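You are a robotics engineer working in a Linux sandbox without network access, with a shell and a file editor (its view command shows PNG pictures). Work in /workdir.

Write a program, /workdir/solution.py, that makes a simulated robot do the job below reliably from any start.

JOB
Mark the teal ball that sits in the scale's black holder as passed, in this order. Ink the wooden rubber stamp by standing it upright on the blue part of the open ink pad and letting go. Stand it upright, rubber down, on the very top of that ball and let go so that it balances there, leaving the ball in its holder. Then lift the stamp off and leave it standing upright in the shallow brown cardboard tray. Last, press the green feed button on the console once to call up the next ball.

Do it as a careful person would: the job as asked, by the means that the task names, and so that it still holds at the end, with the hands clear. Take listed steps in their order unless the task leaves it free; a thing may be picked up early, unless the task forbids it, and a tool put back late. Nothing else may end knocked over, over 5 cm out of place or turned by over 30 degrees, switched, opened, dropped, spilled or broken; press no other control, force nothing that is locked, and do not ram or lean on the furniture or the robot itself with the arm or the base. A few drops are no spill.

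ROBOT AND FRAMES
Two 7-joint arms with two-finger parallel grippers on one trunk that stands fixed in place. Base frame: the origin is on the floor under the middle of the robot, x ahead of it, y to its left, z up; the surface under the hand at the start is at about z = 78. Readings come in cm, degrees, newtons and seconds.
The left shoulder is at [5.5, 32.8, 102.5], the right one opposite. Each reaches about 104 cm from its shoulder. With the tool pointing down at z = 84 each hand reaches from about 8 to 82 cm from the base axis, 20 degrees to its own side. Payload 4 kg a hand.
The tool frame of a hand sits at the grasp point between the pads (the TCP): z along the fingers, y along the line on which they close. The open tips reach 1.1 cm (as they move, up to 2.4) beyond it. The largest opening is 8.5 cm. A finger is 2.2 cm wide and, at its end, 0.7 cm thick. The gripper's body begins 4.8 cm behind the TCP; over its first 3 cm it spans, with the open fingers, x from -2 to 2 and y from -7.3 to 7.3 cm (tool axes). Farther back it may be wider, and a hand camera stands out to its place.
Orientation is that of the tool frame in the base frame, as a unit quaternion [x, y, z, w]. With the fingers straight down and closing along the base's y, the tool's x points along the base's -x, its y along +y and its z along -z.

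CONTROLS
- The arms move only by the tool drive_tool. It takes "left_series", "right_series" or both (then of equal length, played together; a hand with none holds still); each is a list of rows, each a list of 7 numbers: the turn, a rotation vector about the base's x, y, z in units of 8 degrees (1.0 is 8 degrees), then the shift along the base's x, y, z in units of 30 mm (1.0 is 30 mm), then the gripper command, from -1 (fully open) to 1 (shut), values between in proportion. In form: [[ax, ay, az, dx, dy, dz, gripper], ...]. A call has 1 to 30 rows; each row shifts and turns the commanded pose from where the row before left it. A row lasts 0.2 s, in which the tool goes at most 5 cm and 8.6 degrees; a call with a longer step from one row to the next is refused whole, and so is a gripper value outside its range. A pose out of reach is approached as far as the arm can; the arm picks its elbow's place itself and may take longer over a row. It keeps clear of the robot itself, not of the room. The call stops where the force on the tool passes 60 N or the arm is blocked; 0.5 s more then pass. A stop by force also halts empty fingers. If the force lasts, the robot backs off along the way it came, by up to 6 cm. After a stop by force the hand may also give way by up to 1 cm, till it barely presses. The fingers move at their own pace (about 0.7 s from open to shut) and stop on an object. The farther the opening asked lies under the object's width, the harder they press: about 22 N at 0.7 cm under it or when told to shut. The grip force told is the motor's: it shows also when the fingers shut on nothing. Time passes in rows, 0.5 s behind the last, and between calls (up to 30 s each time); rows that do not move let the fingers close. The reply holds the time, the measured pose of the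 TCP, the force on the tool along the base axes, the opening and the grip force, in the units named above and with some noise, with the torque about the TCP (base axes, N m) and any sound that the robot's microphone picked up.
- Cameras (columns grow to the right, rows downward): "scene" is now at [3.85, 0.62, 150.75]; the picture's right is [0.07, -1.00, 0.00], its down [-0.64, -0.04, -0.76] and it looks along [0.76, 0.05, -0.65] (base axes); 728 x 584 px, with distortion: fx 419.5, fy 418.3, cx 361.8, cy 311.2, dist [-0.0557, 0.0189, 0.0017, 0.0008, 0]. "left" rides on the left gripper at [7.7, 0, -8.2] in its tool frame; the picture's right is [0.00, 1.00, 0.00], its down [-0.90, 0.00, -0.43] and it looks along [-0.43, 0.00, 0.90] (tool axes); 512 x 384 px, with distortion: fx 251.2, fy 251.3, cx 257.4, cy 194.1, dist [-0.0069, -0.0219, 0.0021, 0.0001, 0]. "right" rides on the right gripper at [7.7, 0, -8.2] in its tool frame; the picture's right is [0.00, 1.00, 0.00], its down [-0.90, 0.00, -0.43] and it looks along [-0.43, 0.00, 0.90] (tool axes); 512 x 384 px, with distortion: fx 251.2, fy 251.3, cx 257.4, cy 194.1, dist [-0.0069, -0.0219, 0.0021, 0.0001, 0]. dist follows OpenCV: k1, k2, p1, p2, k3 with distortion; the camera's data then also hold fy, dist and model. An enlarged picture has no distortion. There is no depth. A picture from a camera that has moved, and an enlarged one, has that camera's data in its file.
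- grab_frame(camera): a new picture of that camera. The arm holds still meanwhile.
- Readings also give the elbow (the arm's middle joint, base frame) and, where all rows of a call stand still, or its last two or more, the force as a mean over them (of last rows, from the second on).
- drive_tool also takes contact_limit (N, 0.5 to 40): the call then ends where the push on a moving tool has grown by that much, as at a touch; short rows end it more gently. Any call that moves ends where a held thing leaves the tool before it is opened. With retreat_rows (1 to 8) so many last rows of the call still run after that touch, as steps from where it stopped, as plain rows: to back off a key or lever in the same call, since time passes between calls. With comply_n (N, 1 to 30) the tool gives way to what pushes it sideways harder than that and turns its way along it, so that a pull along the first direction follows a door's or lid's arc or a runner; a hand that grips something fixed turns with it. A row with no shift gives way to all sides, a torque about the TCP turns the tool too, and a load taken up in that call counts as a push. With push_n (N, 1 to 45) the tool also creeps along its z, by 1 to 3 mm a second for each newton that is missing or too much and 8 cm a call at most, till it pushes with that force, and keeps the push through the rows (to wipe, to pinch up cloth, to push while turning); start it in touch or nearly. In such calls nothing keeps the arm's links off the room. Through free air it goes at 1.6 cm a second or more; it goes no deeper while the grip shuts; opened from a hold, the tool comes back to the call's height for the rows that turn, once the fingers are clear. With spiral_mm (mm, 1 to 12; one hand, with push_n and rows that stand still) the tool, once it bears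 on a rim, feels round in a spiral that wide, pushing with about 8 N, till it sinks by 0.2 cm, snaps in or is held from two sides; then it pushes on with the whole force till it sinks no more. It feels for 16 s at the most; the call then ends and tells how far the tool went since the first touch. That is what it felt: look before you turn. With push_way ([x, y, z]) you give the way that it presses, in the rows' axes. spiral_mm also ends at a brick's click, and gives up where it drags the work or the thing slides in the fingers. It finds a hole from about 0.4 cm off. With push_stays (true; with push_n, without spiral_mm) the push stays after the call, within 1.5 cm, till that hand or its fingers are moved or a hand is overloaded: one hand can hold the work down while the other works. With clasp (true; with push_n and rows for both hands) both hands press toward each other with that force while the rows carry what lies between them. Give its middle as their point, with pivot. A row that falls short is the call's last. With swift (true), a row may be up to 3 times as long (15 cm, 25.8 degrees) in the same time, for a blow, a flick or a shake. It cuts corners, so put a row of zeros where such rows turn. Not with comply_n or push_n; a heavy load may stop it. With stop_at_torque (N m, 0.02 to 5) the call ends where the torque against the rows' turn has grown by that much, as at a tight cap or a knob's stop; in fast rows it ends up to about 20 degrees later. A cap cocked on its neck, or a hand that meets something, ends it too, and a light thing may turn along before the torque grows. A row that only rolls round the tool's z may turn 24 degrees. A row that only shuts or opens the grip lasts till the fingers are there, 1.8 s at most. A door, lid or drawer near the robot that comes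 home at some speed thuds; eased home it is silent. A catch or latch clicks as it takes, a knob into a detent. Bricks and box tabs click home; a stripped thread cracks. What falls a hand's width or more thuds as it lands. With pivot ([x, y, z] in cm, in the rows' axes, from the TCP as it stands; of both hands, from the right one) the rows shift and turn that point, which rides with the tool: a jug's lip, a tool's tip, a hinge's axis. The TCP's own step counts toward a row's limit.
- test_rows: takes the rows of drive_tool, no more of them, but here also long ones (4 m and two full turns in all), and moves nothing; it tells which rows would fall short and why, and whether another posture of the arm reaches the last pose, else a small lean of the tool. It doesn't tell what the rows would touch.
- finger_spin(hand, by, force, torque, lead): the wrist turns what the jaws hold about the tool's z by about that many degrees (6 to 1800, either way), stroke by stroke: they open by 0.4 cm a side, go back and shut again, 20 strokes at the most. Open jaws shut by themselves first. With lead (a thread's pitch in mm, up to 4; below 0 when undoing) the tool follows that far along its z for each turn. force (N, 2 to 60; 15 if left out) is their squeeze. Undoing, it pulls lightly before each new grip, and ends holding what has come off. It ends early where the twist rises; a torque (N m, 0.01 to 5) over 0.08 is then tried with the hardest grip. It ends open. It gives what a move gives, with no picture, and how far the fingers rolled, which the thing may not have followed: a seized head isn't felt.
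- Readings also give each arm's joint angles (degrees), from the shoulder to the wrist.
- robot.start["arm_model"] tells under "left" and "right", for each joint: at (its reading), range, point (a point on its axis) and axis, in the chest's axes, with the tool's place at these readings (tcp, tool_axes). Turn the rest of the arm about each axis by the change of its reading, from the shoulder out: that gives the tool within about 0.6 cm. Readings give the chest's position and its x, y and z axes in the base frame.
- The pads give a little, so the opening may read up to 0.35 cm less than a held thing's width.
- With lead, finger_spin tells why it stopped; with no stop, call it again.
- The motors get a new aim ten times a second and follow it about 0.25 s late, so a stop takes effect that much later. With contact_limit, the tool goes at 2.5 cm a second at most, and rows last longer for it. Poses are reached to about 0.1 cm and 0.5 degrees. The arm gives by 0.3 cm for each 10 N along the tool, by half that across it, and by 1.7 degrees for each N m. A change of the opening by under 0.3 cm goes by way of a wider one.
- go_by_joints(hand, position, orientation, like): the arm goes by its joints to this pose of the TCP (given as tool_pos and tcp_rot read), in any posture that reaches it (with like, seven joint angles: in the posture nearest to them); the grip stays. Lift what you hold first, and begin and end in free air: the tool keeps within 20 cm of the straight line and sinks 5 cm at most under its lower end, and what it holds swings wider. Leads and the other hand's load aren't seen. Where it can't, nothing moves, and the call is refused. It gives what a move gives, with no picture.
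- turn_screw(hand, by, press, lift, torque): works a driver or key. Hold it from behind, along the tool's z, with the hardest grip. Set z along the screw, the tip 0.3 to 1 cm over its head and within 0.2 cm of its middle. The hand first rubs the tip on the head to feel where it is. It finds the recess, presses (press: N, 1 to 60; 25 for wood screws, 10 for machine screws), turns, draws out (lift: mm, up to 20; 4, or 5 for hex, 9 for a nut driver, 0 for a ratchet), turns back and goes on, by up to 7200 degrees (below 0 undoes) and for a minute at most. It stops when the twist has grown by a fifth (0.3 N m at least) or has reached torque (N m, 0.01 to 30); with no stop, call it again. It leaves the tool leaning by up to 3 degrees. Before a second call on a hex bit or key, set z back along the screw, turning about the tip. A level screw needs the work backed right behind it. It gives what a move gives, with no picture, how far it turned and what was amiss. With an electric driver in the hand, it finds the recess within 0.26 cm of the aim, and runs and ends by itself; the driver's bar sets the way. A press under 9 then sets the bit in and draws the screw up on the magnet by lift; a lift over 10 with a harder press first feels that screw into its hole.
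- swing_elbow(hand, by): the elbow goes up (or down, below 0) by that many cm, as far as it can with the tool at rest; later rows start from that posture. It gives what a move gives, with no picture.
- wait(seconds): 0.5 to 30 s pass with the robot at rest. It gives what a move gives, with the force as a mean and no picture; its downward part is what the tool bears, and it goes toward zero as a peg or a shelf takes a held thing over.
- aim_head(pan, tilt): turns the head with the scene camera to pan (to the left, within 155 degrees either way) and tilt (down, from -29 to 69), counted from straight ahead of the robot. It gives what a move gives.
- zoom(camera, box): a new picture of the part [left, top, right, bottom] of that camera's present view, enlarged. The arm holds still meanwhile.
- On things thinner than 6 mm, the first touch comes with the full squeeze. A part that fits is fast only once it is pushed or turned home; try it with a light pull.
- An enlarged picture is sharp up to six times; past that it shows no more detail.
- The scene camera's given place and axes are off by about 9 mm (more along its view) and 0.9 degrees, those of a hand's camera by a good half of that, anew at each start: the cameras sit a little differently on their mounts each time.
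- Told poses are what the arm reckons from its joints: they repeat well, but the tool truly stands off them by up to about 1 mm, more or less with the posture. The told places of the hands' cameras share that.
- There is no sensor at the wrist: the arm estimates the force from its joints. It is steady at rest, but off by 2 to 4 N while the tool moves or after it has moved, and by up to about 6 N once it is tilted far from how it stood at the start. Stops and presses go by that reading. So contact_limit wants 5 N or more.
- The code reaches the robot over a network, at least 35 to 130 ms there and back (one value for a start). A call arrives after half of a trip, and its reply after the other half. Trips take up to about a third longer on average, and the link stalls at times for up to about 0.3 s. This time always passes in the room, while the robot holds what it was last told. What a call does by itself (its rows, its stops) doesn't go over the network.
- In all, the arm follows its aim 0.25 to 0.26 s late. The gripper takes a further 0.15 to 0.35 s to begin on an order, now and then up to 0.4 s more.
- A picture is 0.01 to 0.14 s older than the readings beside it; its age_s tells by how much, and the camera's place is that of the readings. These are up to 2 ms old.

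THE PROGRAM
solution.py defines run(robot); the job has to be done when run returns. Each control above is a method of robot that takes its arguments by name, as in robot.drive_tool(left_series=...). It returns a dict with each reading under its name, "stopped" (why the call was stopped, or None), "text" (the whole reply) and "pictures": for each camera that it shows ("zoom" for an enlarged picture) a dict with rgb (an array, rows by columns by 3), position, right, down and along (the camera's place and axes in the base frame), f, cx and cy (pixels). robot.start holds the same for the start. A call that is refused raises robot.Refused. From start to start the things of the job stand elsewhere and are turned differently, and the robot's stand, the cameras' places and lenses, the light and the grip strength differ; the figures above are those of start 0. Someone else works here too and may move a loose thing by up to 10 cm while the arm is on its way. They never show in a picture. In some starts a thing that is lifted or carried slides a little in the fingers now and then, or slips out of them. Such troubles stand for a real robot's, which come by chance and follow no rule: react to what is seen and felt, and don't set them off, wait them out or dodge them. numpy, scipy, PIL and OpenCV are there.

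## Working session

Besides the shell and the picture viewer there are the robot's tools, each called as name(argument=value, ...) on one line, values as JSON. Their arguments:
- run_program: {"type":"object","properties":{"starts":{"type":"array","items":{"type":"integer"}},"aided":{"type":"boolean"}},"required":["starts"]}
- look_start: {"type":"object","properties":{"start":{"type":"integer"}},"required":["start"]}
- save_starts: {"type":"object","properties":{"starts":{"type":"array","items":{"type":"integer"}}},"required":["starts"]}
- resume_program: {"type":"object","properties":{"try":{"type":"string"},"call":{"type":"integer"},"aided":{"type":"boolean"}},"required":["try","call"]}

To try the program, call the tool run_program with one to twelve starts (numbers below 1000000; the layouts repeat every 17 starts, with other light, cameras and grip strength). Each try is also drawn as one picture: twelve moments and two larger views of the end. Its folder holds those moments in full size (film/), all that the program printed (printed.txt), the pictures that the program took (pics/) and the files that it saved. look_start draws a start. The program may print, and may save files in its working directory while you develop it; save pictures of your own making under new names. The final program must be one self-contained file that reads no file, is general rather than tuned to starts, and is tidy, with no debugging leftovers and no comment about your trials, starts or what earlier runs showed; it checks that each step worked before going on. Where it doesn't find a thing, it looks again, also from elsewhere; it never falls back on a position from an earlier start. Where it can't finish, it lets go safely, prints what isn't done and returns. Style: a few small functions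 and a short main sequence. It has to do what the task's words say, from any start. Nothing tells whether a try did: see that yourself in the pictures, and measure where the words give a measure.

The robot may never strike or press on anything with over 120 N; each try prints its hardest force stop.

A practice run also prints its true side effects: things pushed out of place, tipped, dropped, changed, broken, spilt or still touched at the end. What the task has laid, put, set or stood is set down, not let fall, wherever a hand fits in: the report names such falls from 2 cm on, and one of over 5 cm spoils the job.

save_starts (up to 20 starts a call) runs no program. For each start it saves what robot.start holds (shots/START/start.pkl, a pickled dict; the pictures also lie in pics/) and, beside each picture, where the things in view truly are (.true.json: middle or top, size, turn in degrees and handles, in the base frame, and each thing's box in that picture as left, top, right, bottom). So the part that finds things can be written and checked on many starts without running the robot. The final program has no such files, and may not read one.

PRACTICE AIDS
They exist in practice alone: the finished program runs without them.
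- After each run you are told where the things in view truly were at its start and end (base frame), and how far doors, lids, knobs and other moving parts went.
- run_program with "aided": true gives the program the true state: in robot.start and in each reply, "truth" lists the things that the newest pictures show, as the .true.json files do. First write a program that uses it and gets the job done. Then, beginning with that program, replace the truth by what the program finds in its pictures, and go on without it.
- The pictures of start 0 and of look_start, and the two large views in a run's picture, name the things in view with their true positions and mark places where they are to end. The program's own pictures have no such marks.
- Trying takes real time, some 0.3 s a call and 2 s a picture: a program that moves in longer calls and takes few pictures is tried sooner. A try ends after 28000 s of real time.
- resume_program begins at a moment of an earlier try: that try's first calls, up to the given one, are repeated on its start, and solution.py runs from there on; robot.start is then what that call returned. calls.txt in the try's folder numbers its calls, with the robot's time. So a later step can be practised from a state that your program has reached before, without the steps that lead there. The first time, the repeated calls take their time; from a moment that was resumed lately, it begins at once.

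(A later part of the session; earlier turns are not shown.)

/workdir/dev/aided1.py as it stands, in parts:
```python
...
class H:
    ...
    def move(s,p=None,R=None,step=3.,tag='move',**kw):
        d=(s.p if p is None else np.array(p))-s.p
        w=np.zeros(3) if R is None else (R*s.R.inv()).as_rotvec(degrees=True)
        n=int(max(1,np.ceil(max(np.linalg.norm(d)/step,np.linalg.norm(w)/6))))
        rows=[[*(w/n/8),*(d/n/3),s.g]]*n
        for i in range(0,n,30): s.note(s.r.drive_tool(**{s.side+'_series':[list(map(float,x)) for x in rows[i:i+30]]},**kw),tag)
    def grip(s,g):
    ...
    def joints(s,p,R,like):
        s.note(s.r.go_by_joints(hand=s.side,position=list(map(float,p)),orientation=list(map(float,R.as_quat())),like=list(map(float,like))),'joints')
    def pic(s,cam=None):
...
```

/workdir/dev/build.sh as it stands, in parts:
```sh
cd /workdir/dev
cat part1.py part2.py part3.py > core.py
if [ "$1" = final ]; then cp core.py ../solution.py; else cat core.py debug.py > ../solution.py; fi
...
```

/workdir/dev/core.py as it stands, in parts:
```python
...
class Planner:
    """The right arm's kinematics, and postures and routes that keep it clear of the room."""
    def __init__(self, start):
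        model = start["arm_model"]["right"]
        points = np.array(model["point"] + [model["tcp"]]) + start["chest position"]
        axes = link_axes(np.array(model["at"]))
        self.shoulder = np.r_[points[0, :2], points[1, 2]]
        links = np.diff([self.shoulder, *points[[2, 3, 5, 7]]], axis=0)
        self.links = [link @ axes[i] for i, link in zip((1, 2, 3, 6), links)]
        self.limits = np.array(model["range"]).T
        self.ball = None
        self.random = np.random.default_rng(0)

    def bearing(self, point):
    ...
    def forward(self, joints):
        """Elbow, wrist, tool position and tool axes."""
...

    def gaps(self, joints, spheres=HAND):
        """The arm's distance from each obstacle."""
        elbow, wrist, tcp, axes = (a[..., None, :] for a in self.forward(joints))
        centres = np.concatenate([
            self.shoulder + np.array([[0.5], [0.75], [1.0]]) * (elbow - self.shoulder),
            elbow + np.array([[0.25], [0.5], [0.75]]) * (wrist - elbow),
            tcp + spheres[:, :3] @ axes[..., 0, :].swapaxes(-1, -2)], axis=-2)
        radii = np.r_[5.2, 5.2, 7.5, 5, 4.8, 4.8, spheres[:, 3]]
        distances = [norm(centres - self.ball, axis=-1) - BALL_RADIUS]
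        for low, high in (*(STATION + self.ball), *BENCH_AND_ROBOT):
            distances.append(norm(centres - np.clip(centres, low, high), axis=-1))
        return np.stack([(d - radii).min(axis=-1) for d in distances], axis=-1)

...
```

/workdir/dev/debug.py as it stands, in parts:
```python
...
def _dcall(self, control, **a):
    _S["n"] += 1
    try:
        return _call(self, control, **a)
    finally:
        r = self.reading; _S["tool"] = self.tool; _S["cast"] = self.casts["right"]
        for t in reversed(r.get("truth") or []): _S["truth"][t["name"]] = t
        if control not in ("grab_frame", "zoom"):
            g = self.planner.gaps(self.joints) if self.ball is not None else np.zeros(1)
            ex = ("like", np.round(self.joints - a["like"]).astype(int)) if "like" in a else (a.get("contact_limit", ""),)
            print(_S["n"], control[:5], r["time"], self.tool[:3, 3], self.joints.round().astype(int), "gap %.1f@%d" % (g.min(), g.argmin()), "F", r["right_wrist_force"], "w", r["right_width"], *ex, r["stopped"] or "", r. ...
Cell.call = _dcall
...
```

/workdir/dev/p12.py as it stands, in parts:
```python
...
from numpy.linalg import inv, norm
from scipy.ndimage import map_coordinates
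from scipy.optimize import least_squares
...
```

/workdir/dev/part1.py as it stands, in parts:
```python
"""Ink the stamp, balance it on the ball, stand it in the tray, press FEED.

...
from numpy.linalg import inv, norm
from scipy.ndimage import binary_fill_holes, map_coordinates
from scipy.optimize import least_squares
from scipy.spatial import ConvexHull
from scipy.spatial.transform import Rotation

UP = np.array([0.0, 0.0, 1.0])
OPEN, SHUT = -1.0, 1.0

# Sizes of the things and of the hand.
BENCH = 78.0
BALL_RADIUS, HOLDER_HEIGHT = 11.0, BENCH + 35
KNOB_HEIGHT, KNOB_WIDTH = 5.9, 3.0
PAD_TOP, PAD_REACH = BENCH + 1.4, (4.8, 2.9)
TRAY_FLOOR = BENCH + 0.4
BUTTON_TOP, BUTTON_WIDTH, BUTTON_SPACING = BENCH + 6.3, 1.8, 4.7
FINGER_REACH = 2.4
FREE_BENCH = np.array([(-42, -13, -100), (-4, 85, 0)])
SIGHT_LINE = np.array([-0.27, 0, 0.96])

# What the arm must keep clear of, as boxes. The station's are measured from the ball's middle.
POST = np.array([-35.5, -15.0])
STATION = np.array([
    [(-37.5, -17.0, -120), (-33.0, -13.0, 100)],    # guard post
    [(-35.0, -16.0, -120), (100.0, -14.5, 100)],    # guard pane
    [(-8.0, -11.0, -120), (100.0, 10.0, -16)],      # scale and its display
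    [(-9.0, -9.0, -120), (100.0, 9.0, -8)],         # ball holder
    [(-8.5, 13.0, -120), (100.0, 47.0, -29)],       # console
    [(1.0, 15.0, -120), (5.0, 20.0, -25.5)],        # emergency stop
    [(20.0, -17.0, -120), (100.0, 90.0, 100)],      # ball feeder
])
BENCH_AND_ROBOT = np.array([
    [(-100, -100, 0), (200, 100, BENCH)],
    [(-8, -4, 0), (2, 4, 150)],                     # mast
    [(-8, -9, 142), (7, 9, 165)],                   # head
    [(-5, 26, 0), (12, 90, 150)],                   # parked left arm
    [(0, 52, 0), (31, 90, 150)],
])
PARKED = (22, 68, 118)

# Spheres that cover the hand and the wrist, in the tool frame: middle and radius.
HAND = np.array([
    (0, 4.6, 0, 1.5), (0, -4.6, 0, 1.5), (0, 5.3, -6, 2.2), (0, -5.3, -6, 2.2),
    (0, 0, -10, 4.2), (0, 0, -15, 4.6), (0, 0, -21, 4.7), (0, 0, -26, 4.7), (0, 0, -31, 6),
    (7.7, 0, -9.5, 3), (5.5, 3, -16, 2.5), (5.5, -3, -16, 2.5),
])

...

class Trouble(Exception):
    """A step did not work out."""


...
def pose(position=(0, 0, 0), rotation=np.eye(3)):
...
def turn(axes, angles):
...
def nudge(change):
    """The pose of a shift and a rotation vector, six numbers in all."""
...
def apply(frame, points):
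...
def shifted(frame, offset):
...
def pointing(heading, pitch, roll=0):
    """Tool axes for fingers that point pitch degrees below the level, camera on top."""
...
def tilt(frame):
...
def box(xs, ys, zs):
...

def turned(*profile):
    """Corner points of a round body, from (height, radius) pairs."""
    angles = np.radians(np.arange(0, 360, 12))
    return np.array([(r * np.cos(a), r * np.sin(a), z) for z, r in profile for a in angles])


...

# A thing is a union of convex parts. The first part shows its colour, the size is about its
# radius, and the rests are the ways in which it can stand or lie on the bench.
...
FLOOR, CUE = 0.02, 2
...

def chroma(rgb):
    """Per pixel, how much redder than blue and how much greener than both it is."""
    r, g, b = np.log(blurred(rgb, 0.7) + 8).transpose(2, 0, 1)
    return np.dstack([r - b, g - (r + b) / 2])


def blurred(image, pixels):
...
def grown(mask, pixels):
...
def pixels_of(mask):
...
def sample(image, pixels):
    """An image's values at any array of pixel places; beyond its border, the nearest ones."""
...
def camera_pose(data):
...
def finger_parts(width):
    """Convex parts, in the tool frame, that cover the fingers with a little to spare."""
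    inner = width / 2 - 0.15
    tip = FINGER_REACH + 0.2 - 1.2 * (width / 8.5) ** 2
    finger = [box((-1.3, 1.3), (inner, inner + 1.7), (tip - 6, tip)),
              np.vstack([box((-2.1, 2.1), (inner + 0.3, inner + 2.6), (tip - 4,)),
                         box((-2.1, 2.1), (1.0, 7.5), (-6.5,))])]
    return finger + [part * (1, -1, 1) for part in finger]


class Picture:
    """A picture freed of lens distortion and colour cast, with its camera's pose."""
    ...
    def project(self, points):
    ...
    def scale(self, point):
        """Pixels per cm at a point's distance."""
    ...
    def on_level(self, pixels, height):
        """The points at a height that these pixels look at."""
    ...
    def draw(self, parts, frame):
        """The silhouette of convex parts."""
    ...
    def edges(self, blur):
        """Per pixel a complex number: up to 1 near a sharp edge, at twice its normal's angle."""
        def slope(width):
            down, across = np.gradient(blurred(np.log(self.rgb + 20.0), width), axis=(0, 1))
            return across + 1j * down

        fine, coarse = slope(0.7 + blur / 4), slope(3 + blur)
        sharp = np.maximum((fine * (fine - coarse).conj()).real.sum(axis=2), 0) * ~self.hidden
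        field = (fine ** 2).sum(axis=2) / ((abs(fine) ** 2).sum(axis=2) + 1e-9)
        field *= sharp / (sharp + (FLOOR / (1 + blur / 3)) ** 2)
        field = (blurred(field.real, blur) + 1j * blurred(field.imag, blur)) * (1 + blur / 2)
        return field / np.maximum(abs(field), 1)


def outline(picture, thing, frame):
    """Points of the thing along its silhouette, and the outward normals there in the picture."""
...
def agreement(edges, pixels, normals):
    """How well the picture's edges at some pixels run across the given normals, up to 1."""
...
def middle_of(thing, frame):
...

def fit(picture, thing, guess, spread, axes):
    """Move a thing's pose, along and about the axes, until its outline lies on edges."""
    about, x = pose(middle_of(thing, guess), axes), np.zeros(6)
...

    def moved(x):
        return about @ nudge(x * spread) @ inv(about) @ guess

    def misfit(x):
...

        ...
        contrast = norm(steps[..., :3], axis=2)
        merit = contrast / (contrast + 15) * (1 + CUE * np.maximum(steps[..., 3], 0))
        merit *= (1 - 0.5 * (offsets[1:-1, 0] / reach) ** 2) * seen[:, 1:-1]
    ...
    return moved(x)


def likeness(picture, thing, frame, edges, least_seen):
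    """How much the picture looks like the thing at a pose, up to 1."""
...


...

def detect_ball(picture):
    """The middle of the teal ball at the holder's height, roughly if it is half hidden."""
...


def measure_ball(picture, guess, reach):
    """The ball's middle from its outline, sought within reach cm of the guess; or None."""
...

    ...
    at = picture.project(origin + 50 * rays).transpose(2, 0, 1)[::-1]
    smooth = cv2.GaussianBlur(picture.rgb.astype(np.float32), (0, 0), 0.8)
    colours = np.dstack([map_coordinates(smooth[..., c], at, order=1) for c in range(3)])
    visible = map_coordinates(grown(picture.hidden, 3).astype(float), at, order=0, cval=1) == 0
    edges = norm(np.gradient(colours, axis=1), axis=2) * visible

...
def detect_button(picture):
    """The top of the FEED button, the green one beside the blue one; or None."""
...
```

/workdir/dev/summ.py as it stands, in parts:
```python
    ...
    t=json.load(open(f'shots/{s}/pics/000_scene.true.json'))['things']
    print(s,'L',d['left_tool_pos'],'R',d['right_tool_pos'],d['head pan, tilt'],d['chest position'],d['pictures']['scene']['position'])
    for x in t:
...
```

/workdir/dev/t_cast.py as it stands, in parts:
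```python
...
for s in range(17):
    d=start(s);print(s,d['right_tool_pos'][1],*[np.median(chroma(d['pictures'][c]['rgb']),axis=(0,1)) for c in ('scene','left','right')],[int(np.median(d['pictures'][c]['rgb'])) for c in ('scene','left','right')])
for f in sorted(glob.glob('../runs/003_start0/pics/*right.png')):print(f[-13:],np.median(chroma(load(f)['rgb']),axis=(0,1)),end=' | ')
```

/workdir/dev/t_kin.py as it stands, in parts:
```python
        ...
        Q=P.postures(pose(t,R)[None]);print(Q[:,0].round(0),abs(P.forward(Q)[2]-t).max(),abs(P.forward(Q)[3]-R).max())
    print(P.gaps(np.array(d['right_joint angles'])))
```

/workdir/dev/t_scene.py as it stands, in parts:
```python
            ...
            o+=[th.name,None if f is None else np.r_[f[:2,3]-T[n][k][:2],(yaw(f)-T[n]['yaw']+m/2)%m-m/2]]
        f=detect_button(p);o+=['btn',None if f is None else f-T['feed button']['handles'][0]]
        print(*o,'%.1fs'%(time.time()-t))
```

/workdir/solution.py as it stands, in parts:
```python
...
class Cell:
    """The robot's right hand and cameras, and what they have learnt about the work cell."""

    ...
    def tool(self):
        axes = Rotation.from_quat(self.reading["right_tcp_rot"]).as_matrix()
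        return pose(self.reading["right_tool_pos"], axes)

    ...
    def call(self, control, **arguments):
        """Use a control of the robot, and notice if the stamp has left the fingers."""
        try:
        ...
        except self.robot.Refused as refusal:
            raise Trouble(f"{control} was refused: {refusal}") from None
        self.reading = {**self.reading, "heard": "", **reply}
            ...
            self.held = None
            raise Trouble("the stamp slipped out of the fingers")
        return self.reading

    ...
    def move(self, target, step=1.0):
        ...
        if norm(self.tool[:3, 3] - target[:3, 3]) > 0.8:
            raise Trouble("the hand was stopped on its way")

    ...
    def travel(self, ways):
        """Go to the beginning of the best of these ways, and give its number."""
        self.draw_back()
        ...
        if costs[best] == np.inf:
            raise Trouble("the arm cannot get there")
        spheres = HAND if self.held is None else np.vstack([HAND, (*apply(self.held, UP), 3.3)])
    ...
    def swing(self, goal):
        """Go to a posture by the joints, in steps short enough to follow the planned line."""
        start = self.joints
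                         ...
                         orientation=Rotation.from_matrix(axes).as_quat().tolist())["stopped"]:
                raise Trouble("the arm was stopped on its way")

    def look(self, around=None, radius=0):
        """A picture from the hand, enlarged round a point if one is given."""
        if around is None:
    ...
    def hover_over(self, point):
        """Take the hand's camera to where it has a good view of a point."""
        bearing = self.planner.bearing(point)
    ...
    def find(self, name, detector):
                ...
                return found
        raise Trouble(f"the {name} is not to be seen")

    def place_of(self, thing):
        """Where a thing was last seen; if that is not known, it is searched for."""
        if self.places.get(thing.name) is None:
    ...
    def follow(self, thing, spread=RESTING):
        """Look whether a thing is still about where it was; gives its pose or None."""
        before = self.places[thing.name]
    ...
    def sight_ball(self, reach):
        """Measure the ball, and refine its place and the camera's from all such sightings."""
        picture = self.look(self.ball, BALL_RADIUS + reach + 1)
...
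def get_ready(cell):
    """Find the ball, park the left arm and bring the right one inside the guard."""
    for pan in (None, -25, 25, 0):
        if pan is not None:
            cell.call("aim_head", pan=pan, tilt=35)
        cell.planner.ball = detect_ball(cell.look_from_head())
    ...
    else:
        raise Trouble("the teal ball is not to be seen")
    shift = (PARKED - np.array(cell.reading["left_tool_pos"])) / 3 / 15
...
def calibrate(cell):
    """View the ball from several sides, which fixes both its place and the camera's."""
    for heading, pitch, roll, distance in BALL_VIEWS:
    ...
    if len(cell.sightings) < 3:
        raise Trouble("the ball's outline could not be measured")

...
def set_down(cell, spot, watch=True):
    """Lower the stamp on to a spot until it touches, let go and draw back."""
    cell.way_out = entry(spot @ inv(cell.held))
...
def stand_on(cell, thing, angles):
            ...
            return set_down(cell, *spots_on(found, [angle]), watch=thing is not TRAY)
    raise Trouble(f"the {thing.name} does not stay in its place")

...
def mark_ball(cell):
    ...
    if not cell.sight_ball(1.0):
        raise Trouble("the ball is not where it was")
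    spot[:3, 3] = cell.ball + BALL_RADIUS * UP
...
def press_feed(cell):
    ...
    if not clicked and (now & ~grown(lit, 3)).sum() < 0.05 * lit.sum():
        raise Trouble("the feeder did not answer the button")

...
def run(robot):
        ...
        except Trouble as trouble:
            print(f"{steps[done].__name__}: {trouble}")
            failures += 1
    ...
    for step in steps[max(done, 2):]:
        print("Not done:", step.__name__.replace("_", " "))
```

View /workdir/dev/a.png

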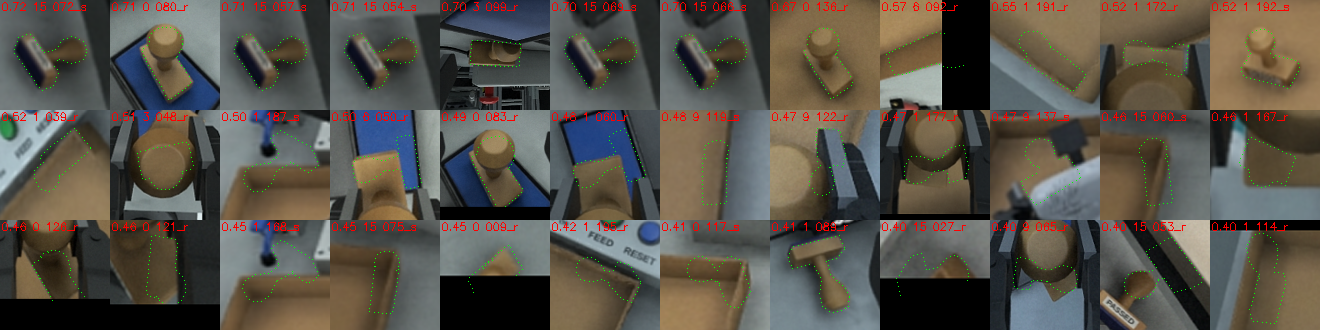

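```bash
cd /workdir/dev && python3 - <<'E'
s=open('part1.py').read()
a=s.index('UP = np.array');b=s.index('class Trouble')
s=s[:a]+'''UP = np.array([0.0, 0.0, 1.0])

# Sizes of the things and of the hand.
BENCH = 78.0
BALL_RADIUS, HOLDER_HEIGHT = 11.0, BENCH + 35
PAD_TOP, PAD_REACH = BENCH + 1.4, (5.0, 3.1)
TRAY_FLOOR, TRAY_REACH = BENCH + 0.4, (12.0, 12.0)
BUTTON_TOP, BUTTON_WIDTH, BUTTON_SPACING = BENCH + 6.3, 1.8, 4.7
KNOB_HEIGHT, NECK_HEIGHT = 5.7, 3.2
WIDEST, OPEN, NARROW, SHUT = 8.5, 5.4, 3.6, 0.0
FINGER_REACH = 2.4
SIGHT_LINE = np.array([-0.27, 0, 0.96])

# What the arm must keep clear of, as boxes. The station's are measured from the ball's middle,
# and so are the free part of the bench and the points at which a search looks.
BENCH_AND_ROBOT = np.array([
    [(-100, -100, 0), (200, 100, BENCH)],
    [(-8, -4, 0), (2, 4, 150)],                     # mast
    [(-8, -9, 142), (7, 9, 165)],                   # head
    [(-5, 26, 0), (12, 90, 150)],                   # parked left arm
    [(0, 52, 0), (31, 90, 150)],
])
STATION = np.array([
    [(-37.5, -17.0, -120), (-33.0, -13.0, 100)],    # guard post
    [(-35.0, -16.0, -120), (100.0, -14.5, 100)],    # guard pane
    [(-7.7, -11.0, -120), (100.0, 10.0, -16)],      # scale and its display
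    [(-9.0, -9.0, -15), (100.0, 9.0, -8)],          # ball holder
    [(0.0, 0.0, 11), (0.0, 0.0, 18)],               # a stamp on the ball
    [(-7.9, 12.5, -120), (100.0, 90.0, -29)],       # console and tools
    [(1.0, 15.0, -120), (5.0, 20.0, -25.5)],        # emergency stop
    [(20.0, -17.0, -120), (100.0, 90.0, 100)],      # ball feeder
])
FREE_BENCH = np.array([(-42, -13, -50), (-2, 85, 0)])
SEARCH_POINTS = [(-23, 12, -35), (-25, 48, -35), (-14, 24, -35), (-28, 0, -35), (-14, 2, -35)]
PARKED = (22, 68, 118)

# Spheres that cover the hand and the wrist, in the tool frame: middle and radius.
HAND = np.array([
    (0, 3.3, -1.5, 1.2), (0, -3.3, -1.5, 1.2), (0, 4.6, -6, 2.2), (0, -4.6, -6, 2.2),
    (0, 0, -10, 4.2), (0, 0, -15, 4.6), (0, 0, -21, 4.7), (0, 0, -26, 4.7), (0, 0, -31, 6),
    (7.7, 0, -9.5, 3), (5.5, 3, -16, 2.5), (5.5, -3, -16, 2.5),
])

# Views of the ball for calibration: heading from the ball's bearing, pitch, roll, distance.
BALL_VIEWS = [(-20, 35, 0, 42), (-15, 25, -50, 42), (-50, 20, -50, 30),
              (-35, 5, 50, 30), (-15, 50, 50, 30)]


'''+s[b:]
s=s.replace('''def turned(*profile):''','''def box_distance(points, low, high):
    """How far points lie outside a box; below zero inside it."""
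    beyond = np.maximum(low - points, points - high)
    return norm(np.maximum(beyond, 0), axis=-1) + np.minimum(beyond.max(axis=-1), 0)


def grid(reach, axes=np.eye(3)):
    """Shifts along the first two of some axes."""
    return box(*[np.linspace(-reach, reach, 17)] * 2, (0,)) @ axes.T


def turned(*profile):''')
a=s.index('# A thing is a union');b=s.index('def chroma(')
s=s[:a]+'''# A thing is a union of convex parts, of which the first shows its colour. Its size is about its
# radius, its rests are the ways it can stand or lie on the bench, its play is how far a fit may
# stray from a guess (three shifts, three turns), and its bulk are the boxes to keep clear of.
Thing = namedtuple("Thing", "name colour size parts rests play bulk")
STAMP = Thing(
    "stamp", "brown", 4,
    [turned((4.0, 0.6), (5.5, 1.42), (6.57, 1.52), (7.4, 0.94)), turned((1.7, 0.8), (4.0, 0.6)),
     box((-2.91, 2.91), (-1.41, 1.41), (0.15, 1.73))],
    [pose((0, 0, BENCH + height), turn("z", angle) @ axes) for height, axes, span in
     ((0.2, np.eye(3), 180), (1.6, turn("x", 89), 360), (3.4, turn("y", 105), 360))
     for angle in range(0, span, 15)],
    (1, 1, 0.7, 6, 6, 20), [])
PAD = Thing(
    "ink pad", "blue", 5,
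    [box((-5.15, 5.15), (-3.2, 3.2), (0,)), box((-5.45, 5.45), (3.8, 10.85), (-1.4, -0.8))],
    [pose((0, 0, PAD_TOP), turn("z", angle)) for angle in range(0, 360, 10)],
    (2, 2, 0.03, 0.1, 0.1, 30),
    [[(-5.5, -3.6, -5), (5.5, 3.6, 0)], [(-5.5, 3.6, -5), (5.5, 10.9, -0.8)]])
TRAY = Thing(
    "tray", "brown", 12, [box((-12.7, 12.7), (-12.7, 12.7), (-0.4, 3.6))],
    [pose((0, 0, TRAY_FLOOR), turn("z", angle)) for angle in range(0, 90, 6)],
    (2, 2, 0.03, 0.1, 0.1, 30),
    [wall for side in (-12.7, 12.2) for wall in ([(side, -12.7, -5), (side + 0.5, 12.7, 3.6)],
                                                 [(-12.7, side, -5), (12.7, side + 0.5, 3.6)])])
HELD_STAMP = STAMP._replace(play=(0.8, 0.1, 0.8, 2, 10, 2))


'''+s[b:]
s=s.replace("(width / 8.5)","(width / WIDEST)").replace("(FLOOR / (1 + blur / 3))","(0.02 / (1 + blur / 3))").replace("(1 + CUE * np","(1 + 2 * np")
s=s.replace("def fit(picture, thing, guess, spread, axes):","def fit(picture, thing, guess, axes):").replace("nudge(x * spread)","nudge(x * thing.play)")
a=s.index('def likeness(');b=s.index('def detect_ball(')
s=s[:a]+'''def likeness(picture, thing, frame, edges, in_view):
    """How much the picture looks like the thing at a pose, up to 1.

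    At least the share in_view of its outline has to show for the full score.
    """
    points, normals = outline(picture, thing, frame)
    pixels = picture.project(apply(frame, points))
    marks = agreement(edges, pixels, normals)[~sample(picture.hidden, pixels)]
    body = picture.masks[thing.colour][picture.draw(thing.parts[:1], frame) & ~picture.hidden]
    coloured = min(1, body.sum() / (0.7 * body.size + 1))
    return coloured * marks.sum() / max(len(marks), in_view * len(pixels), 1)


def seek(picture, thing, guesses, shifts, axes=np.eye(3), in_view=0.2, least=0.55):
    """The pose, near one of the shifted guesses, at which the picture shows the thing; or None."""
    blur = np.median([picture.scale(guess[:3, 3]) for guess in guesses]) * thing.size / 20
    edges, coloured = picture.edges(blur), picture.masks[thing.colour] | picture.hidden
    tries = []
    for guess in guesses:
        points, normals = outline(picture, thing, guess)
        pixels = picture.project(apply(guess, points) + shifts[:, None])
        scores = agreement(edges, pixels, normals).sum(axis=1) / max(len(points), 1)
        scores *= 1 + sample(coloured, picture.project(middle_of(thing, guess) + shifts))
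        scores -= 0.05 * norm(shifts, axis=1) / thing.size
        tries.append((scores.max(), shifted(guess, shifts[scores.argmax()])))
    tries.sort(key=lambda scored: -scored[0])
    fits = [fit(picture, thing, guess, axes) for score, guess in tries[:6] if score > 0.1]
    edges = picture.edges(0.5 + blur / 3)
    scores = [likeness(picture, thing, found, edges, in_view) for found in fits]
    return fits[np.argmax(scores)] if max(scores, default=0) > least else None


def track(picture, thing, guess):
    """The thing's pose if it shows close to the guess, else None."""
    return seek(picture, thing, [guess], grid(thing.size / 2))


def detect(picture, thing, ball):
    """The pose of a thing that rests anywhere on the free part of the bench, or None."""
    spots = picture.on_level(pixels_of(picture.masks[thing.colour] & ~picture.hidden), BENCH + 1.5)
    spots, width = spots[box_distance(spots - ball, *FREE_BENCH) < 0], 1.5 * thing.size
    cells, counts = np.unique((spots / width).round() * width, axis=0, return_counts=True)
    guesses = [shifted(rest, (cell - middle_of(thing, rest)) * (1, 1, 0))
               for cell, rest in product(cells[counts > 10], thing.rests)]
    return seek(picture, thing, guesses, grid(width / 2), in_view=1) if guesses else None


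'''+s[b:]
s=s.replace("from scipy.ndimage import binary_fill_holes, map_coordinates","from scipy.ndimage import map_coordinates").replace("from scipy.spatial import ConvexHull\n","")
s=s.replace("smooth = cv2.GaussianBlur(picture.rgb.astype(np.float32), (0, 0), 0.8)","smooth = blurred(picture.rgb, 0.8)")
s=s.replace("visible = map_coordinates(grown(picture.hidden, 3).astype(float), at, order=0, cval=1) == 0","visible = map_coordinates(picture.hidden * 1.0, at, order=0, cval=1) == 0")
open('part1.py','w').write(s)

s=open('old/part2.py').read()
s=s.replace('''        self.ball = None
''','''        self.ball = None
        self.places = {}                # where the things were last seen, by name
''')
a=s.index('    def gaps(')
s=s[:a]+'''    def distances(self, points):
        """How far points lie from each obstacle, of which the bench is the first."""
        found = [box_distance(points, *corners)
                 for corners in (*BENCH_AND_ROBOT, *(STATION + self.ball))]
        for thing in (PAD, TRAY):
            if self.places.get(thing.name) is not None:
                local = apply(inv(self.places[thing.name]), points)
                found.append(np.min([box_distance(local, *b) for b in thing.bulk], axis=0))
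        return np.stack([*found, norm(points - self.ball, axis=-1) - BALL_RADIUS], axis=-1)

    def gaps(self, joints, spheres=HAND):
        """The arm's distance from each obstacle."""
        elbow, wrist, tcp, axes = (a[..., None, :] for a in self.forward(joints))
        centres = np.concatenate([
            self.shoulder + np.array([[0.5], [0.75], [1.0]]) * (elbow - self.shoulder),
            elbow + np.array([[0.25], [0.5], [0.75]]) * (wrist - elbow),
            tcp + spheres[:, :3] @ axes[..., 0, :].swapaxes(-1, -2)], axis=-2)
        radii = np.r_[5.2, 5.2, 7.5, 5, 4.8, 4.8, spheres[:, 3]]
        return (self.distances(centres) - radii[:, None]).min(axis=-2)

    def judge(self, ways):
        """For each way, a row of tool poses, the postures it can begin in and their costs."""
        joints = self.postures(np.array(ways)).swapaxes(0, 1)
        slack = np.concatenate([joints - self.limits[0], self.limits[1] - joints,
                                abs(joints[..., [3, 5]]) - 12], axis=-1).min(axis=2) / 4
        good = (slack.min(axis=-1) > 0.7) & (np.ptp(joints, axis=2).max(axis=-1) < 90)
        room = np.c_[self.gaps(joints[good]).min(axis=1), slack[good]]
        costs = np.full(good.shape, np.inf)
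        costs[good] = np.where(room < 0.7, np.inf, np.maximum(7 - room, 0) ** 2).sum(axis=-1)
        return joints[:, :, 0], costs

    def straightening(self, start, goal):
        """The change of posture that keeps the tool on the straight line half way along."""
        middle = (start + goal) / 2
        tips = self.forward(np.vstack([start, goal, middle, middle + np.eye(7)]))[2]
        return np.linalg.pinv((tips[3:] - tips[2]).T) @ (tips[:2].mean(axis=0) - tips[2])

    def route(self, start, goal, load):
        """Postures from start to goal that stay clear; a load goes low and straight if it can."""
        spheres = HAND if load is None else np.vstack([HAND, (*load, 3.3)])
        shares = np.linspace(0, 1, 31)[:, None]
        straight = start + shares * (goal - start)
        bulge = np.minimum(1, np.minimum(shares, 1 - shares) * 3)
        first, last = self.gaps(straight[[0, -1]], spheres) - 0.3
        enough = np.r_[13 if load is None else 3, np.full(len(first) - 1, 4 if load is None else 3)]
        wanted = np.minimum(np.minimum(first + 15 * shares, last + 15 * (1 - shares)), enough)
        plain = np.zeros(7) if load is None else 0.9 * self.straightening(start, goal)
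        detours = plain[None]
        for spread in (30, 30, 20, 20, 10, 5, 0):
            routes = np.clip(straight + detours[:, None] * bulge, *self.limits)
            gaps = self.gaps(routes, spheres)
            lack = np.maximum(wanted - gaps, 0).max(axis=-1).sum(axis=-1)
            best = (lack + norm(detours - plain, axis=1) / 10).argmin()
            if lack[best] < 0.3 and (len(detours) == 1 or spread < 10):
                break
            steps = self.random.normal(size=(120, 7)) * (self.random.random((120, 7)) < 0.5)
            steps *= self.random.random((120, 1))
            detours = detours[best] + spread * np.vstack([np.zeros(7), steps])
        if (gaps[best] < np.minimum(wanted - 1.5, wanted / 2)).any():
            raise Trouble("there is no clear way for the arm")
        return routes[best, [10, 20, 30] if norm(detours[best]) > 2 else [30]]

    def free_spot(self):
        """The point in the middle part of the bench with the most room around it."""
        spots = box(range(-27, -18, 2), range(0, 25, 2), (0,)) + (*self.ball[:2], BENCH)
        return spots[self.distances(spots)[:, 1:].min(axis=1).argmax()]


def effort(postures, others):
    """A cost for going from one posture to another."""
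    return abs(postures - others).max(axis=-1) / 8


def entry(tool, distance=10):
    """Where the tool stands before it closes in on a pose, and after it has left it."""
    way = tool[:3, 2] - UP
    return shifted(tool, -distance * way / norm(way))


def way_in(tool):
    return [entry(tool), entry(tool, 5), tool]


def way_over_ball(tool):
    """A level way in, from far enough back for the camera to see the ball's outline."""
    ahead = turn("z", np.degrees(np.arctan2(tool[1, 2], tool[0, 2])))[:, 0]
    return [shifted(tool, 4 * UP - 20 * ahead), shifted(tool, 2.5 * UP), entry(tool), tool]


def way_off(tool):
    """The way of a hand that has taken the stamp: up, and from the ball also back."""
    return way_over_ball(tool)[1::-1] if tool[2, 3] > HOLDER_HEIGHT else [shifted(tool, 5 * UP)]


def viewpoint(point, axes, distance):
    """The tool pose from which the hand's camera sees a point above the fingers."""
    return pose(point - axes @ (np.array([7.7, 0, -8.2]) + distance * SIGHT_LINE), axes)


def grips_on(stamp):
    """Tool poses that can take the stamp, each with the opening to close in with."""
    if tilt(stamp) < 45:
        return [(stamp @ pose(KNOB_HEIGHT * UP, pointing(heading, pitch)), OPEN)
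                for heading in range(0, 360, 15) for pitch in (20, 27, 45, 60, 75, 90)]
    downward = np.degrees(np.arctan2(-stamp[2, 1], -stamp[2, 0]))
    holds = [(KNOB_HEIGHT + 0.6, pitch, OPEN) for pitch in (-45, -30, -15, 0, 18, 25, 35, 45, 60)]
    holds += [(NECK_HEIGHT, pitch, NARROW) for pitch in (-12, 0, 12)]
    grips = []
    for (height, pitch, opening), roll in product(holds, (0, 180)):
        tool = stamp @ pose(height * UP, pointing(downward, pitch, roll))
        # Hold back far enough for the fingertips to stay off whatever the stamp lies on.
        back = 2.25 - (1.25 - 1.1 * abs(tool[2, 0])) / max(-tool[2, 2], 0.1)
        if back < 1.7:
            grips.append((tool @ pose(-back * UP), opening))
    return grips


def lying_spots(point, held, bearing):
    """Poses in which the held stamp lies at a point with its knob towards the robot."""
    axis = held[:3, 2]
    down = np.cross(axis, (0, 1, 0))
    down *= np.sign(down[2] + 1e-9) / norm(down)
    level = np.array([-axis, np.cross(down, axis), -down]) @ held[:3, :3]
    middle = pose(-NECK_HEIGHT * UP)
    height = -apply(pose(rotation=level) @ middle, np.vstack(STAMP.parts))[:, 2].min()
    return [pose(point + height * UP, turn("z", bearing + angle) @ level) @ middle
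            for angle in range(-90, 91, 15)]
'''
open('part2.py','w').write(s)
E
cat > part3.py <<'E'


# ------------------------------------------------------------------ the robot

class Cell:
    """The robot's right hand and cameras, and what they have learnt about the work cell."""

    def __init__(self, robot):
        self.robot, self.reading = robot, robot.start
        self.planner = Planner(robot.start)
        self.places = self.planner.places
        pictures = robot.start["pictures"]
        self.casts = {name: np.median(chroma(data["rgb"]), axis=(0, 1))
                      for name, data in pictures.items()}
        self.mount = inv(self.tool) @ camera_pose(pictures["right"])
        self.correction = np.eye(4)     # the hand camera's true pose in its told one
        self.sightings = []             # told camera poses, each with the ball as seen from it
        self.opening = OPEN
        self.held = None                # the stamp's pose in the tool frame
        self.way_out = None             # where to draw back to before going elsewhere
        self.failed_grips = []

    @property
    def tool(self):
        axes = Rotation.from_quat(self.reading["right_tcp_rot"]).as_matrix()
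        return pose(self.reading["right_tool_pos"], axes)

    @property
    def joints(self):
        return np.array(self.reading["right_joint angles"])

    @property
    def ball(self):
        return self.planner.ball

    def call(self, control, **arguments):
        """Use a control of the robot, and notice if the stamp has left the fingers."""
        try:
            reply = getattr(self.robot, control)(**arguments)
        except self.robot.Refused as refusal:
            raise Trouble(f"{control} was refused: {refusal}") from None
        self.reading = {**self.reading, "heard": "", **reply}
        if self.held is not None and self.reading["right_width"] < 0.8:
            self.held = None
            raise Trouble("the stamp slipped out of the fingers")
        return self.reading

    def drive(self, *targets, step=2.5, **options):
        """Move the tool in straight lines through some poses, until something stops it."""
        rows = []
        for here, there in zip((self.tool, *targets), targets):
            shift = there[:3, 3] - here[:3, 3]
            swing = Rotation.from_matrix(there[:3, :3] @ here[:3, :3].T).as_rotvec(degrees=True)
            count = int(max(norm(shift) / step, norm(swing) / 4)) + 1
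            row = np.r_[swing / 8 / count, shift / 3 / count, 1 - 2 * self.opening / WIDEST]
            rows += [row.tolist()] * count
        for first in range(0, len(rows), 30):
            if self.call("drive_tool", right_series=rows[first:first + 30], **options)["stopped"]:
                break

    def feel_to(self, target):
        """Move the tool gently along a straight line that should be free."""
        self.drive(target, step=1.0, contact_limit=15)
        if norm(self.tool[:3, 3] - target[:3, 3]) > 0.8:
            raise Trouble("the hand was stopped on its way")

    def grip(self, opening):
        self.opening, self.held = opening, None
        self.call("drive_tool", right_series=[[0] * 6 + [1 - 2 * opening / WIDEST]] * 2)

    def draw_back(self):
        if self.way_out is not None:
            target, self.way_out = self.way_out, None
            self.drive(target)

    def travel(self, ways):
        """Go to the beginning of the best of these ways, and give its number."""
        postures, costs = self.planner.judge(ways)
        best = np.unravel_index((costs + effort(postures, self.joints)).argmin(), costs.shape)
        if costs[best] == np.inf:
            raise Trouble("the arm cannot get there")
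        self.go_to(postures[best])
        return best[0]

    def go_to(self, posture):
        """Go to a posture along a clear route."""
        self.draw_back()
        load = None
        if self.held is not None:
            load, self.places[STAMP.name] = apply(self.held, UP), None
        for waypoint in self.planner.route(self.joints, posture, load):
            self.swing(waypoint)

    def swing(self, goal):
        """Go to a posture by the joints, in steps short enough to follow the planned line."""
        start = self.joints
        count = int(np.ceil((abs(goal - start).max() - 0.5) / 45))
        for joints in np.linspace(start, goal, count + 1)[1:]:
            *_, position, axes = self.planner.forward(joints)
            reply = self.call("go_by_joints", hand="right", position=position.tolist(),
                              orientation=Rotation.from_matrix(axes).as_quat().tolist(),
                              like=joints.tolist())
            if reply["stopped"]:
                raise Trouble("the arm was stopped on its way")

    def window(self, point, radius):
        """The part of the hand camera's view that takes in a radius round a point."""
        lens = self.robot.start["pictures"]["right"]
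        size = np.array(lens["rgb"].shape[1::-1])
        x, y, z = apply(inv(self.tool @ self.mount), point)
        half = size / 2 * np.clip(2 * lens["f"] * radius / z / size[1], 0.25, 0.98)
        middle = (lens["cx"], lens["cy"]) + lens["f"] * np.array([x, y]) / z
        middle = np.clip(middle, half + 1, size - half - 1)
        return np.r_[middle - half, middle + half].round().astype(int).tolist()

    def look(self, point=None, radius=0, past_stamp=True):
        """A picture from the hand, enlarged round a point if one is given."""
        if point is None:
            data = self.call("grab_frame", camera="right")["pictures"]["right"]
        else:
            reply = self.call("zoom", camera="right", box=self.window(point, radius))
            data = reply["pictures"]["zoom"]
        picture = Picture(data, self.casts["right"], self.correction)
        picture.hidden |= picture.draw(finger_parts(self.reading["right_width"]), self.tool)
        if past_stamp and self.held is not None:
            picture.hidden |= grown(picture.draw(STAMP.parts, self.tool @ self.held), 8)
        return picture

    def look_from_head(self):
        reply = self.call("grab_frame", camera="scene")
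        return Picture(reply["pictures"]["scene"], self.casts["scene"])

    def hover_over(self, point):
        """Take the hand's camera to where it has a good view of a point."""
        bearing = self.planner.bearing(point)
        self.travel([[viewpoint(point, pointing(bearing + heading, pitch), 40)]
                     for heading in range(-90, 91, 15) for pitch in (35, 50, 65)])

    def find(self, name, detector, radius):
        """Search the bench with both cameras until an enlarged view shows the thing."""
        for point in (None, *SEARCH_POINTS):
            if point is not None:
                self.hover_over(self.ball + point)
            hint = detector(self.look())
            if hint is None:
                hint = detector(self.look_from_head())
                if hint is None:
                    continue
                self.hover_over(hint[:3, 3])
            self.places[name] = detector(self.look(hint[:3, 3], radius))
            if self.places[name] is not None:
                return self.places[name]
        raise Trouble(f"the {name} is not to be seen")

    def place_of(self, thing):
        """Where a thing was last seen; if that is not known, it is searched for."""
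        if self.places.get(thing.name) is None:
            self.find(thing.name, lambda view: detect(view, thing, self.ball), 2 * thing.size + 2)
        return self.places[thing.name]

    def follow(self, thing):
        """Look whether a thing is still about where it was; gives its pose or None."""
        before = self.places[thing.name]
        picture = self.look(apply(before, 4 * UP), 6) if thing is STAMP else self.look()
        body = picture.draw(thing.parts[:1], before)
        if thing is STAMP or (body & ~picture.hidden).sum() > 0.2 * body.sum():
            self.places[thing.name] = track(picture, thing, before)
        return self.places[thing.name]

    def sight_ball(self, reach):
        """Measure the ball, and refine its place and the camera's from all such sightings."""
        picture = self.look(self.ball, BALL_RADIUS + reach + 1)
        found = measure_ball(picture, self.ball, reach)
        if found is None:
            return False
        told = picture.pose @ inv(self.correction)
        self.sightings.append((told, apply(inv(picture.pose), found)))

        def misfit(x):
            seen = [apply(told @ nudge(x[:6]), ball * (1 + x[6])) for told, ball in self.sightings]
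            return np.r_[np.ravel(seen - x[7:]) / 0.06, x[:6] / 0.4, x[6] / 0.003]

        x = least_squares(misfit, np.r_[np.zeros(7), found]).x
        self.correction, self.planner.ball = nudge(x[:6]), x[7:]
        return True

    def check_hold(self):
        """Measure how the stamp sits in the fingers now, as it may have slid or swung."""
        stamp, axes = self.tool @ self.held, self.tool[:3, :3]
        picture = self.look(apply(stamp, 4 * UP), 5.5, past_stamp=False)
        knob = pose(middle_of(STAMP, stamp), axes)
        for swings, least in (([0], 0.8), (range(-90, 91, 6), 0.6)):
            guesses = [knob @ pose(rotation=turn("y", s)) @ inv(knob) @ stamp for s in swings]
            found = seek(picture, HELD_STAMP, guesses, grid(2, axes[:, [0, 2, 1]]), axes, 0.2, least)
            if found is not None:
                self.held = inv(self.tool) @ found
                break


# ------------------------------------------------------------ handling the stamp

def spots_on(base, angles):
    return [base @ pose(rotation=turn("z", angle)) for angle in angles]


def crowding(cell, tool, opening):
    """A cost for a grip that leaves the fingertips no room, or that has failed before."""
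    tips = box((-1.1, 1.1), (-opening / 2 - 0.7, opening / 2 + 0.7), (0.5, 2.1))
    lack = 0.3 - cell.planner.distances(apply(tool, tips))[:, 1:].min()
    return 2000 * max(lack, 0) + 500 * sum(norm(tool - bad) < 0.7 for bad in cell.failed_grips)


def choose_grip(cell, spots, way):
    """A grip on the stamp, with its posture; if possible one that can stand it on a spot."""
    stamp = cell.place_of(STAMP)
    grips = grips_on(stamp)
    starts, costs = cell.planner.judge([way_in(tool) + way_off(tool) for tool, _ in grips])
    costs += effort(starts, cell.joints) / 3
    if costs.min() == np.inf:
        cell.places[STAMP.name] = None
        raise Trouble("the stamp lies where the hand cannot take it")
    for i in np.flatnonzero(costs.min(axis=1) < np.inf):
        ends, setting = cell.planner.judge([way(spot @ inv(stamp) @ grips[i][0]) for spot in spots])
        carrying = setting + effort(starts[i, :, None, None], ends)
        costs[i] += np.minimum(carrying.min(axis=(1, 2)), 600) + crowding(cell, *grips[i])
    best = np.unravel_index(costs.argmin(), costs.shape)
    return *grips[best[0]], starts[best]


def close_in(cell, tool, opening):
    """Bring the open fingers round the stamp while watching it; says whether it stayed put."""
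    grip = inv(cell.places[STAMP.name]) @ tool
    for distance in (4, 0):
        stamp = cell.follow(STAMP)
        if stamp is None or norm((stamp @ grip - tool)[:3, 3]) > 2.5:
            return False
        target = pose((stamp @ grip)[:3, 3], tool[:3, :3])
        cell.way_out, cell.opening = entry(target), OPEN if distance else opening
        cell.feel_to(entry(target, distance))
    return True


def pick_up(cell, spots, way=way_in):
    """Take the stamp from wherever it stands or lies, to stand it on one of the spots."""
    for _ in range(4):
        tool, opening, posture = choose_grip(cell, spots, way)
        cell.go_to(posture)
        cell.failed_grips.append(tool)
        if close_in(cell, tool, opening):
            break
        cell.draw_back()
    else:
        raise Trouble("the stamp does not stay in its place")
    cell.grip(SHUT)
    if not 1.1 < cell.reading["right_width"] < 3.5:
        raise Trouble("the fingers did not close on the stamp's handle")
    cell.held = inv(cell.tool) @ cell.places[STAMP.name]
    cell.failed_grips, cell.way_out = [], None
    cell.drive(*way_off(cell.tool))
    cell.check_hold()


def hold_over(cell, spot):
    """Bring the stamp to just above a spot, and make sure that it hangs upright."""
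    cell.way_out, cell.places[STAMP.name] = cell.tool, spot
    cell.drive(shifted(spot @ inv(cell.held), 2 * UP))
    cell.check_hold()
    if tilt(cell.tool @ cell.held) > 12:
        raise Trouble("the stamp has swung in the fingers")


def set_down(cell, spot):
    """Lower the stamp on to a spot until it touches, let go and draw back."""
    target = spot @ inv(cell.held)
    cell.drive(shifted(target, 0.7 * UP), step=0.4, contact_limit=10)
    for _ in range(2):
        cell.drive(shifted(target, -6 * UP), step=0.1, contact_limit=5)
        if cell.tool[2, 3] < target[2, 3] + 0.4:
            break
    cell.places[STAMP.name] = cell.tool @ cell.held
    cell.way_out = entry(cell.tool)
    cell.grip(OPEN)
    cell.draw_back()
    cell.call("wait", seconds=1.5)


def standing_stamp(cell, where):
    stamp = cell.follow(STAMP)
    if stamp is None or tilt(stamp) > 8:
        raise Trouble(f"the stamp is not standing {where}")
    return stamp


def stand_on(cell, thing, angles, reach):
    """Stand the stamp on the pad or in the tray, wherever that is by then, and check it."""
    pick_up(cell, spots_on(cell.place_of(thing), angles))
    for _ in range(4):
        base = cell.place_of(thing)
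        angle = angles[cell.travel([way_in(s @ inv(cell.held)) for s in spots_on(base, angles)])]
        found = cell.follow(thing)
        if found is not None and norm((found - base)[:3, 3]) < 2:
            break
    else:
        raise Trouble(f"the {thing.name} does not stay in its place")
    hold_over(cell, *spots_on(found, [angle]))
    set_down(cell, *spots_on(found, [angle]))
    stamp = standing_stamp(cell, f"on the {thing.name}")
    cell.follow(thing)
    foot = apply(inv(cell.place_of(thing)) @ stamp, STAMP.parts[-1])
    if (abs(foot[:, :2]) > reach).any():
        raise Trouble(f"the stamp is not wholly on the {thing.name}")


def free_hand(cell):
    """Put a stamp that is still held on a free part of the bench, and open the hand."""
    if cell.held is None:
        cell.grip(max(cell.opening, min(cell.reading["right_width"] + 2, OPEN)))
        cell.draw_back()
        cell.grip(OPEN)
        return
    point = cell.planner.free_spot()
    spots = spots_on(pose(point), range(0, 360, 15))
    if cell.planner.judge([way_in(s @ inv(cell.held)) for s in spots])[1].min() == np.inf:
        spots = lying_spots(point, cell.held, cell.planner.bearing(point))
    set_down(cell, spots[cell.travel([way_in(s @ inv(cell.held)) for s in spots])])


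# ------------------------------------------------------------------ the steps

def get_ready(cell):
    """Find the ball, park the left arm and bring the right one inside the guard."""
    for pan in (None, -25, 25, 0):
        if pan is not None:
            cell.call("aim_head", pan=pan, tilt=35)
        cell.planner.ball = detect_ball(cell.look_from_head())
        if cell.ball is not None:
            break
    else:
        raise Trouble("the teal ball is not to be seen")
    shift = (PARKED - np.array(cell.reading["left_tool_pos"])) / 3 / 15
    cell.call("drive_tool", left_series=[[0, 0, 0, *shift.tolist(), -1]] * 15)
    cell.grip(OPEN)
    post = cell.ball + STATION[0].mean(axis=0)
    if cell.tool[1, 3] < post[1]:
        cell.drive(shifted(cell.tool, (post[0] - 19 - cell.tool[0, 3], 0, 0)))


def calibrate(cell):
    """View the ball from several sides, which fixes both its place and the camera's."""
    for heading, pitch, roll, distance in BALL_VIEWS:
        bearing = cell.planner.bearing(cell.ball) + heading
        cell.travel([[viewpoint(cell.ball, pointing(bearing + h, p, roll), distance)]
                     for h in (0, -8, 8) for p in (pitch, 0.7 * pitch + 6)])
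        if not cell.sightings:
            found = detect_ball(cell.look())
            cell.planner.ball = cell.ball if found is None else found
        cell.sight_ball(1.5)
    if len(cell.sightings) < 3:
        raise Trouble("the ball's outline could not be measured")


def ink_stamp(cell):
    cell.place_of(TRAY)
    stand_on(cell, PAD, (0, 12, -12, 180, 192, 168), PAD_REACH)


def mark_ball(cell):
    spots = spots_on(pose(cell.ball + BALL_RADIUS * UP), range(0, 360, 15))
    pick_up(cell, spots, way_over_ball)
    spot = spots[cell.travel([way_over_ball(s @ inv(cell.held)) for s in spots])]
    if not cell.sight_ball(1.0):
        raise Trouble("the ball is not where it was")
    spot[:3, 3] = cell.ball + BALL_RADIUS * UP
    hold_over(cell, spot)
    set_down(cell, spot)
    if norm((standing_stamp(cell, "on the ball") - spot)[:3, 3]) > 0.8:
        raise Trouble("the stamp is not on the very top of the ball")


def stow_stamp(cell):
    stand_on(cell, TRAY, range(0, 360, 15), TRAY_REACH)


def press_feed(cell):
    button = cell.find("feed button", detect_button, 12)[:3, 3]
    bearing = cell.planner.bearing(button)
    tools = [pose(button, pointing(bearing + heading, pitch)) @ pose((1.1, 0, -FINGER_REACH))
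             for heading in range(-60, 1, 10) for pitch in (45, 55)]
    tool = tools[cell.travel([way_in(tool) for tool in tools])]
    before = cell.look()
    found = detect_button(before)
    if found is not None:
        tool = shifted(tool, found[:3, 3] - button)
    cell.way_out = cell.tool
    cell.grip(SHUT)
    cell.feel_to(shifted(tool, UP))
    cell.drive(shifted(tool, -UP), step=0.08, contact_limit=14)
    clicked = "click" in cell.reading["heard"]
    cell.drive(shifted(tool, 2 * UP))
    cell.draw_back()
    cell.grip(OPEN)
    lit, now = before.masks["green"], cell.look().masks["green"]
    if not clicked and (now & ~grown(lit, 3)).sum() < 0.05 * lit.sum():
        raise Trouble("the feeder did not answer the button")


def run(robot):
    cell = Cell(robot)
    steps = [get_ready, calibrate, ink_stamp, mark_ball, stow_stamp, press_feed]
    done = failures = 0
    while done < len(steps) and failures < MOST_FAILURES:
        try:
            steps[done](cell)
            done += 1
        except Trouble as trouble:
            print(f"{steps[done].__name__}: {trouble}")
            failures += 1
            if steps[done] is mark_ball:
                done -= 1
            for _ in range(3):
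                with suppress(Trouble):
                    free_hand(cell)
                    break
    for step in steps[max(done, 2):]:
        print("Not done:", step.__name__.replace("_", " "))
E
sed -i 's/^UP = np.array(\[0.0, 0.0, 1.0\])/UP = np.array([0.0, 0.0, 1.0])\nMOST_FAILURES = 12/' part1.py
cat part1.py part2.py part3.py > core.py && python3 -c "import core" && wc -l core.py && awk 'length>100{print FILENAME": "FNR": "length}' core.py
```

```text
1046 core.py
core.py: 815: 101
```

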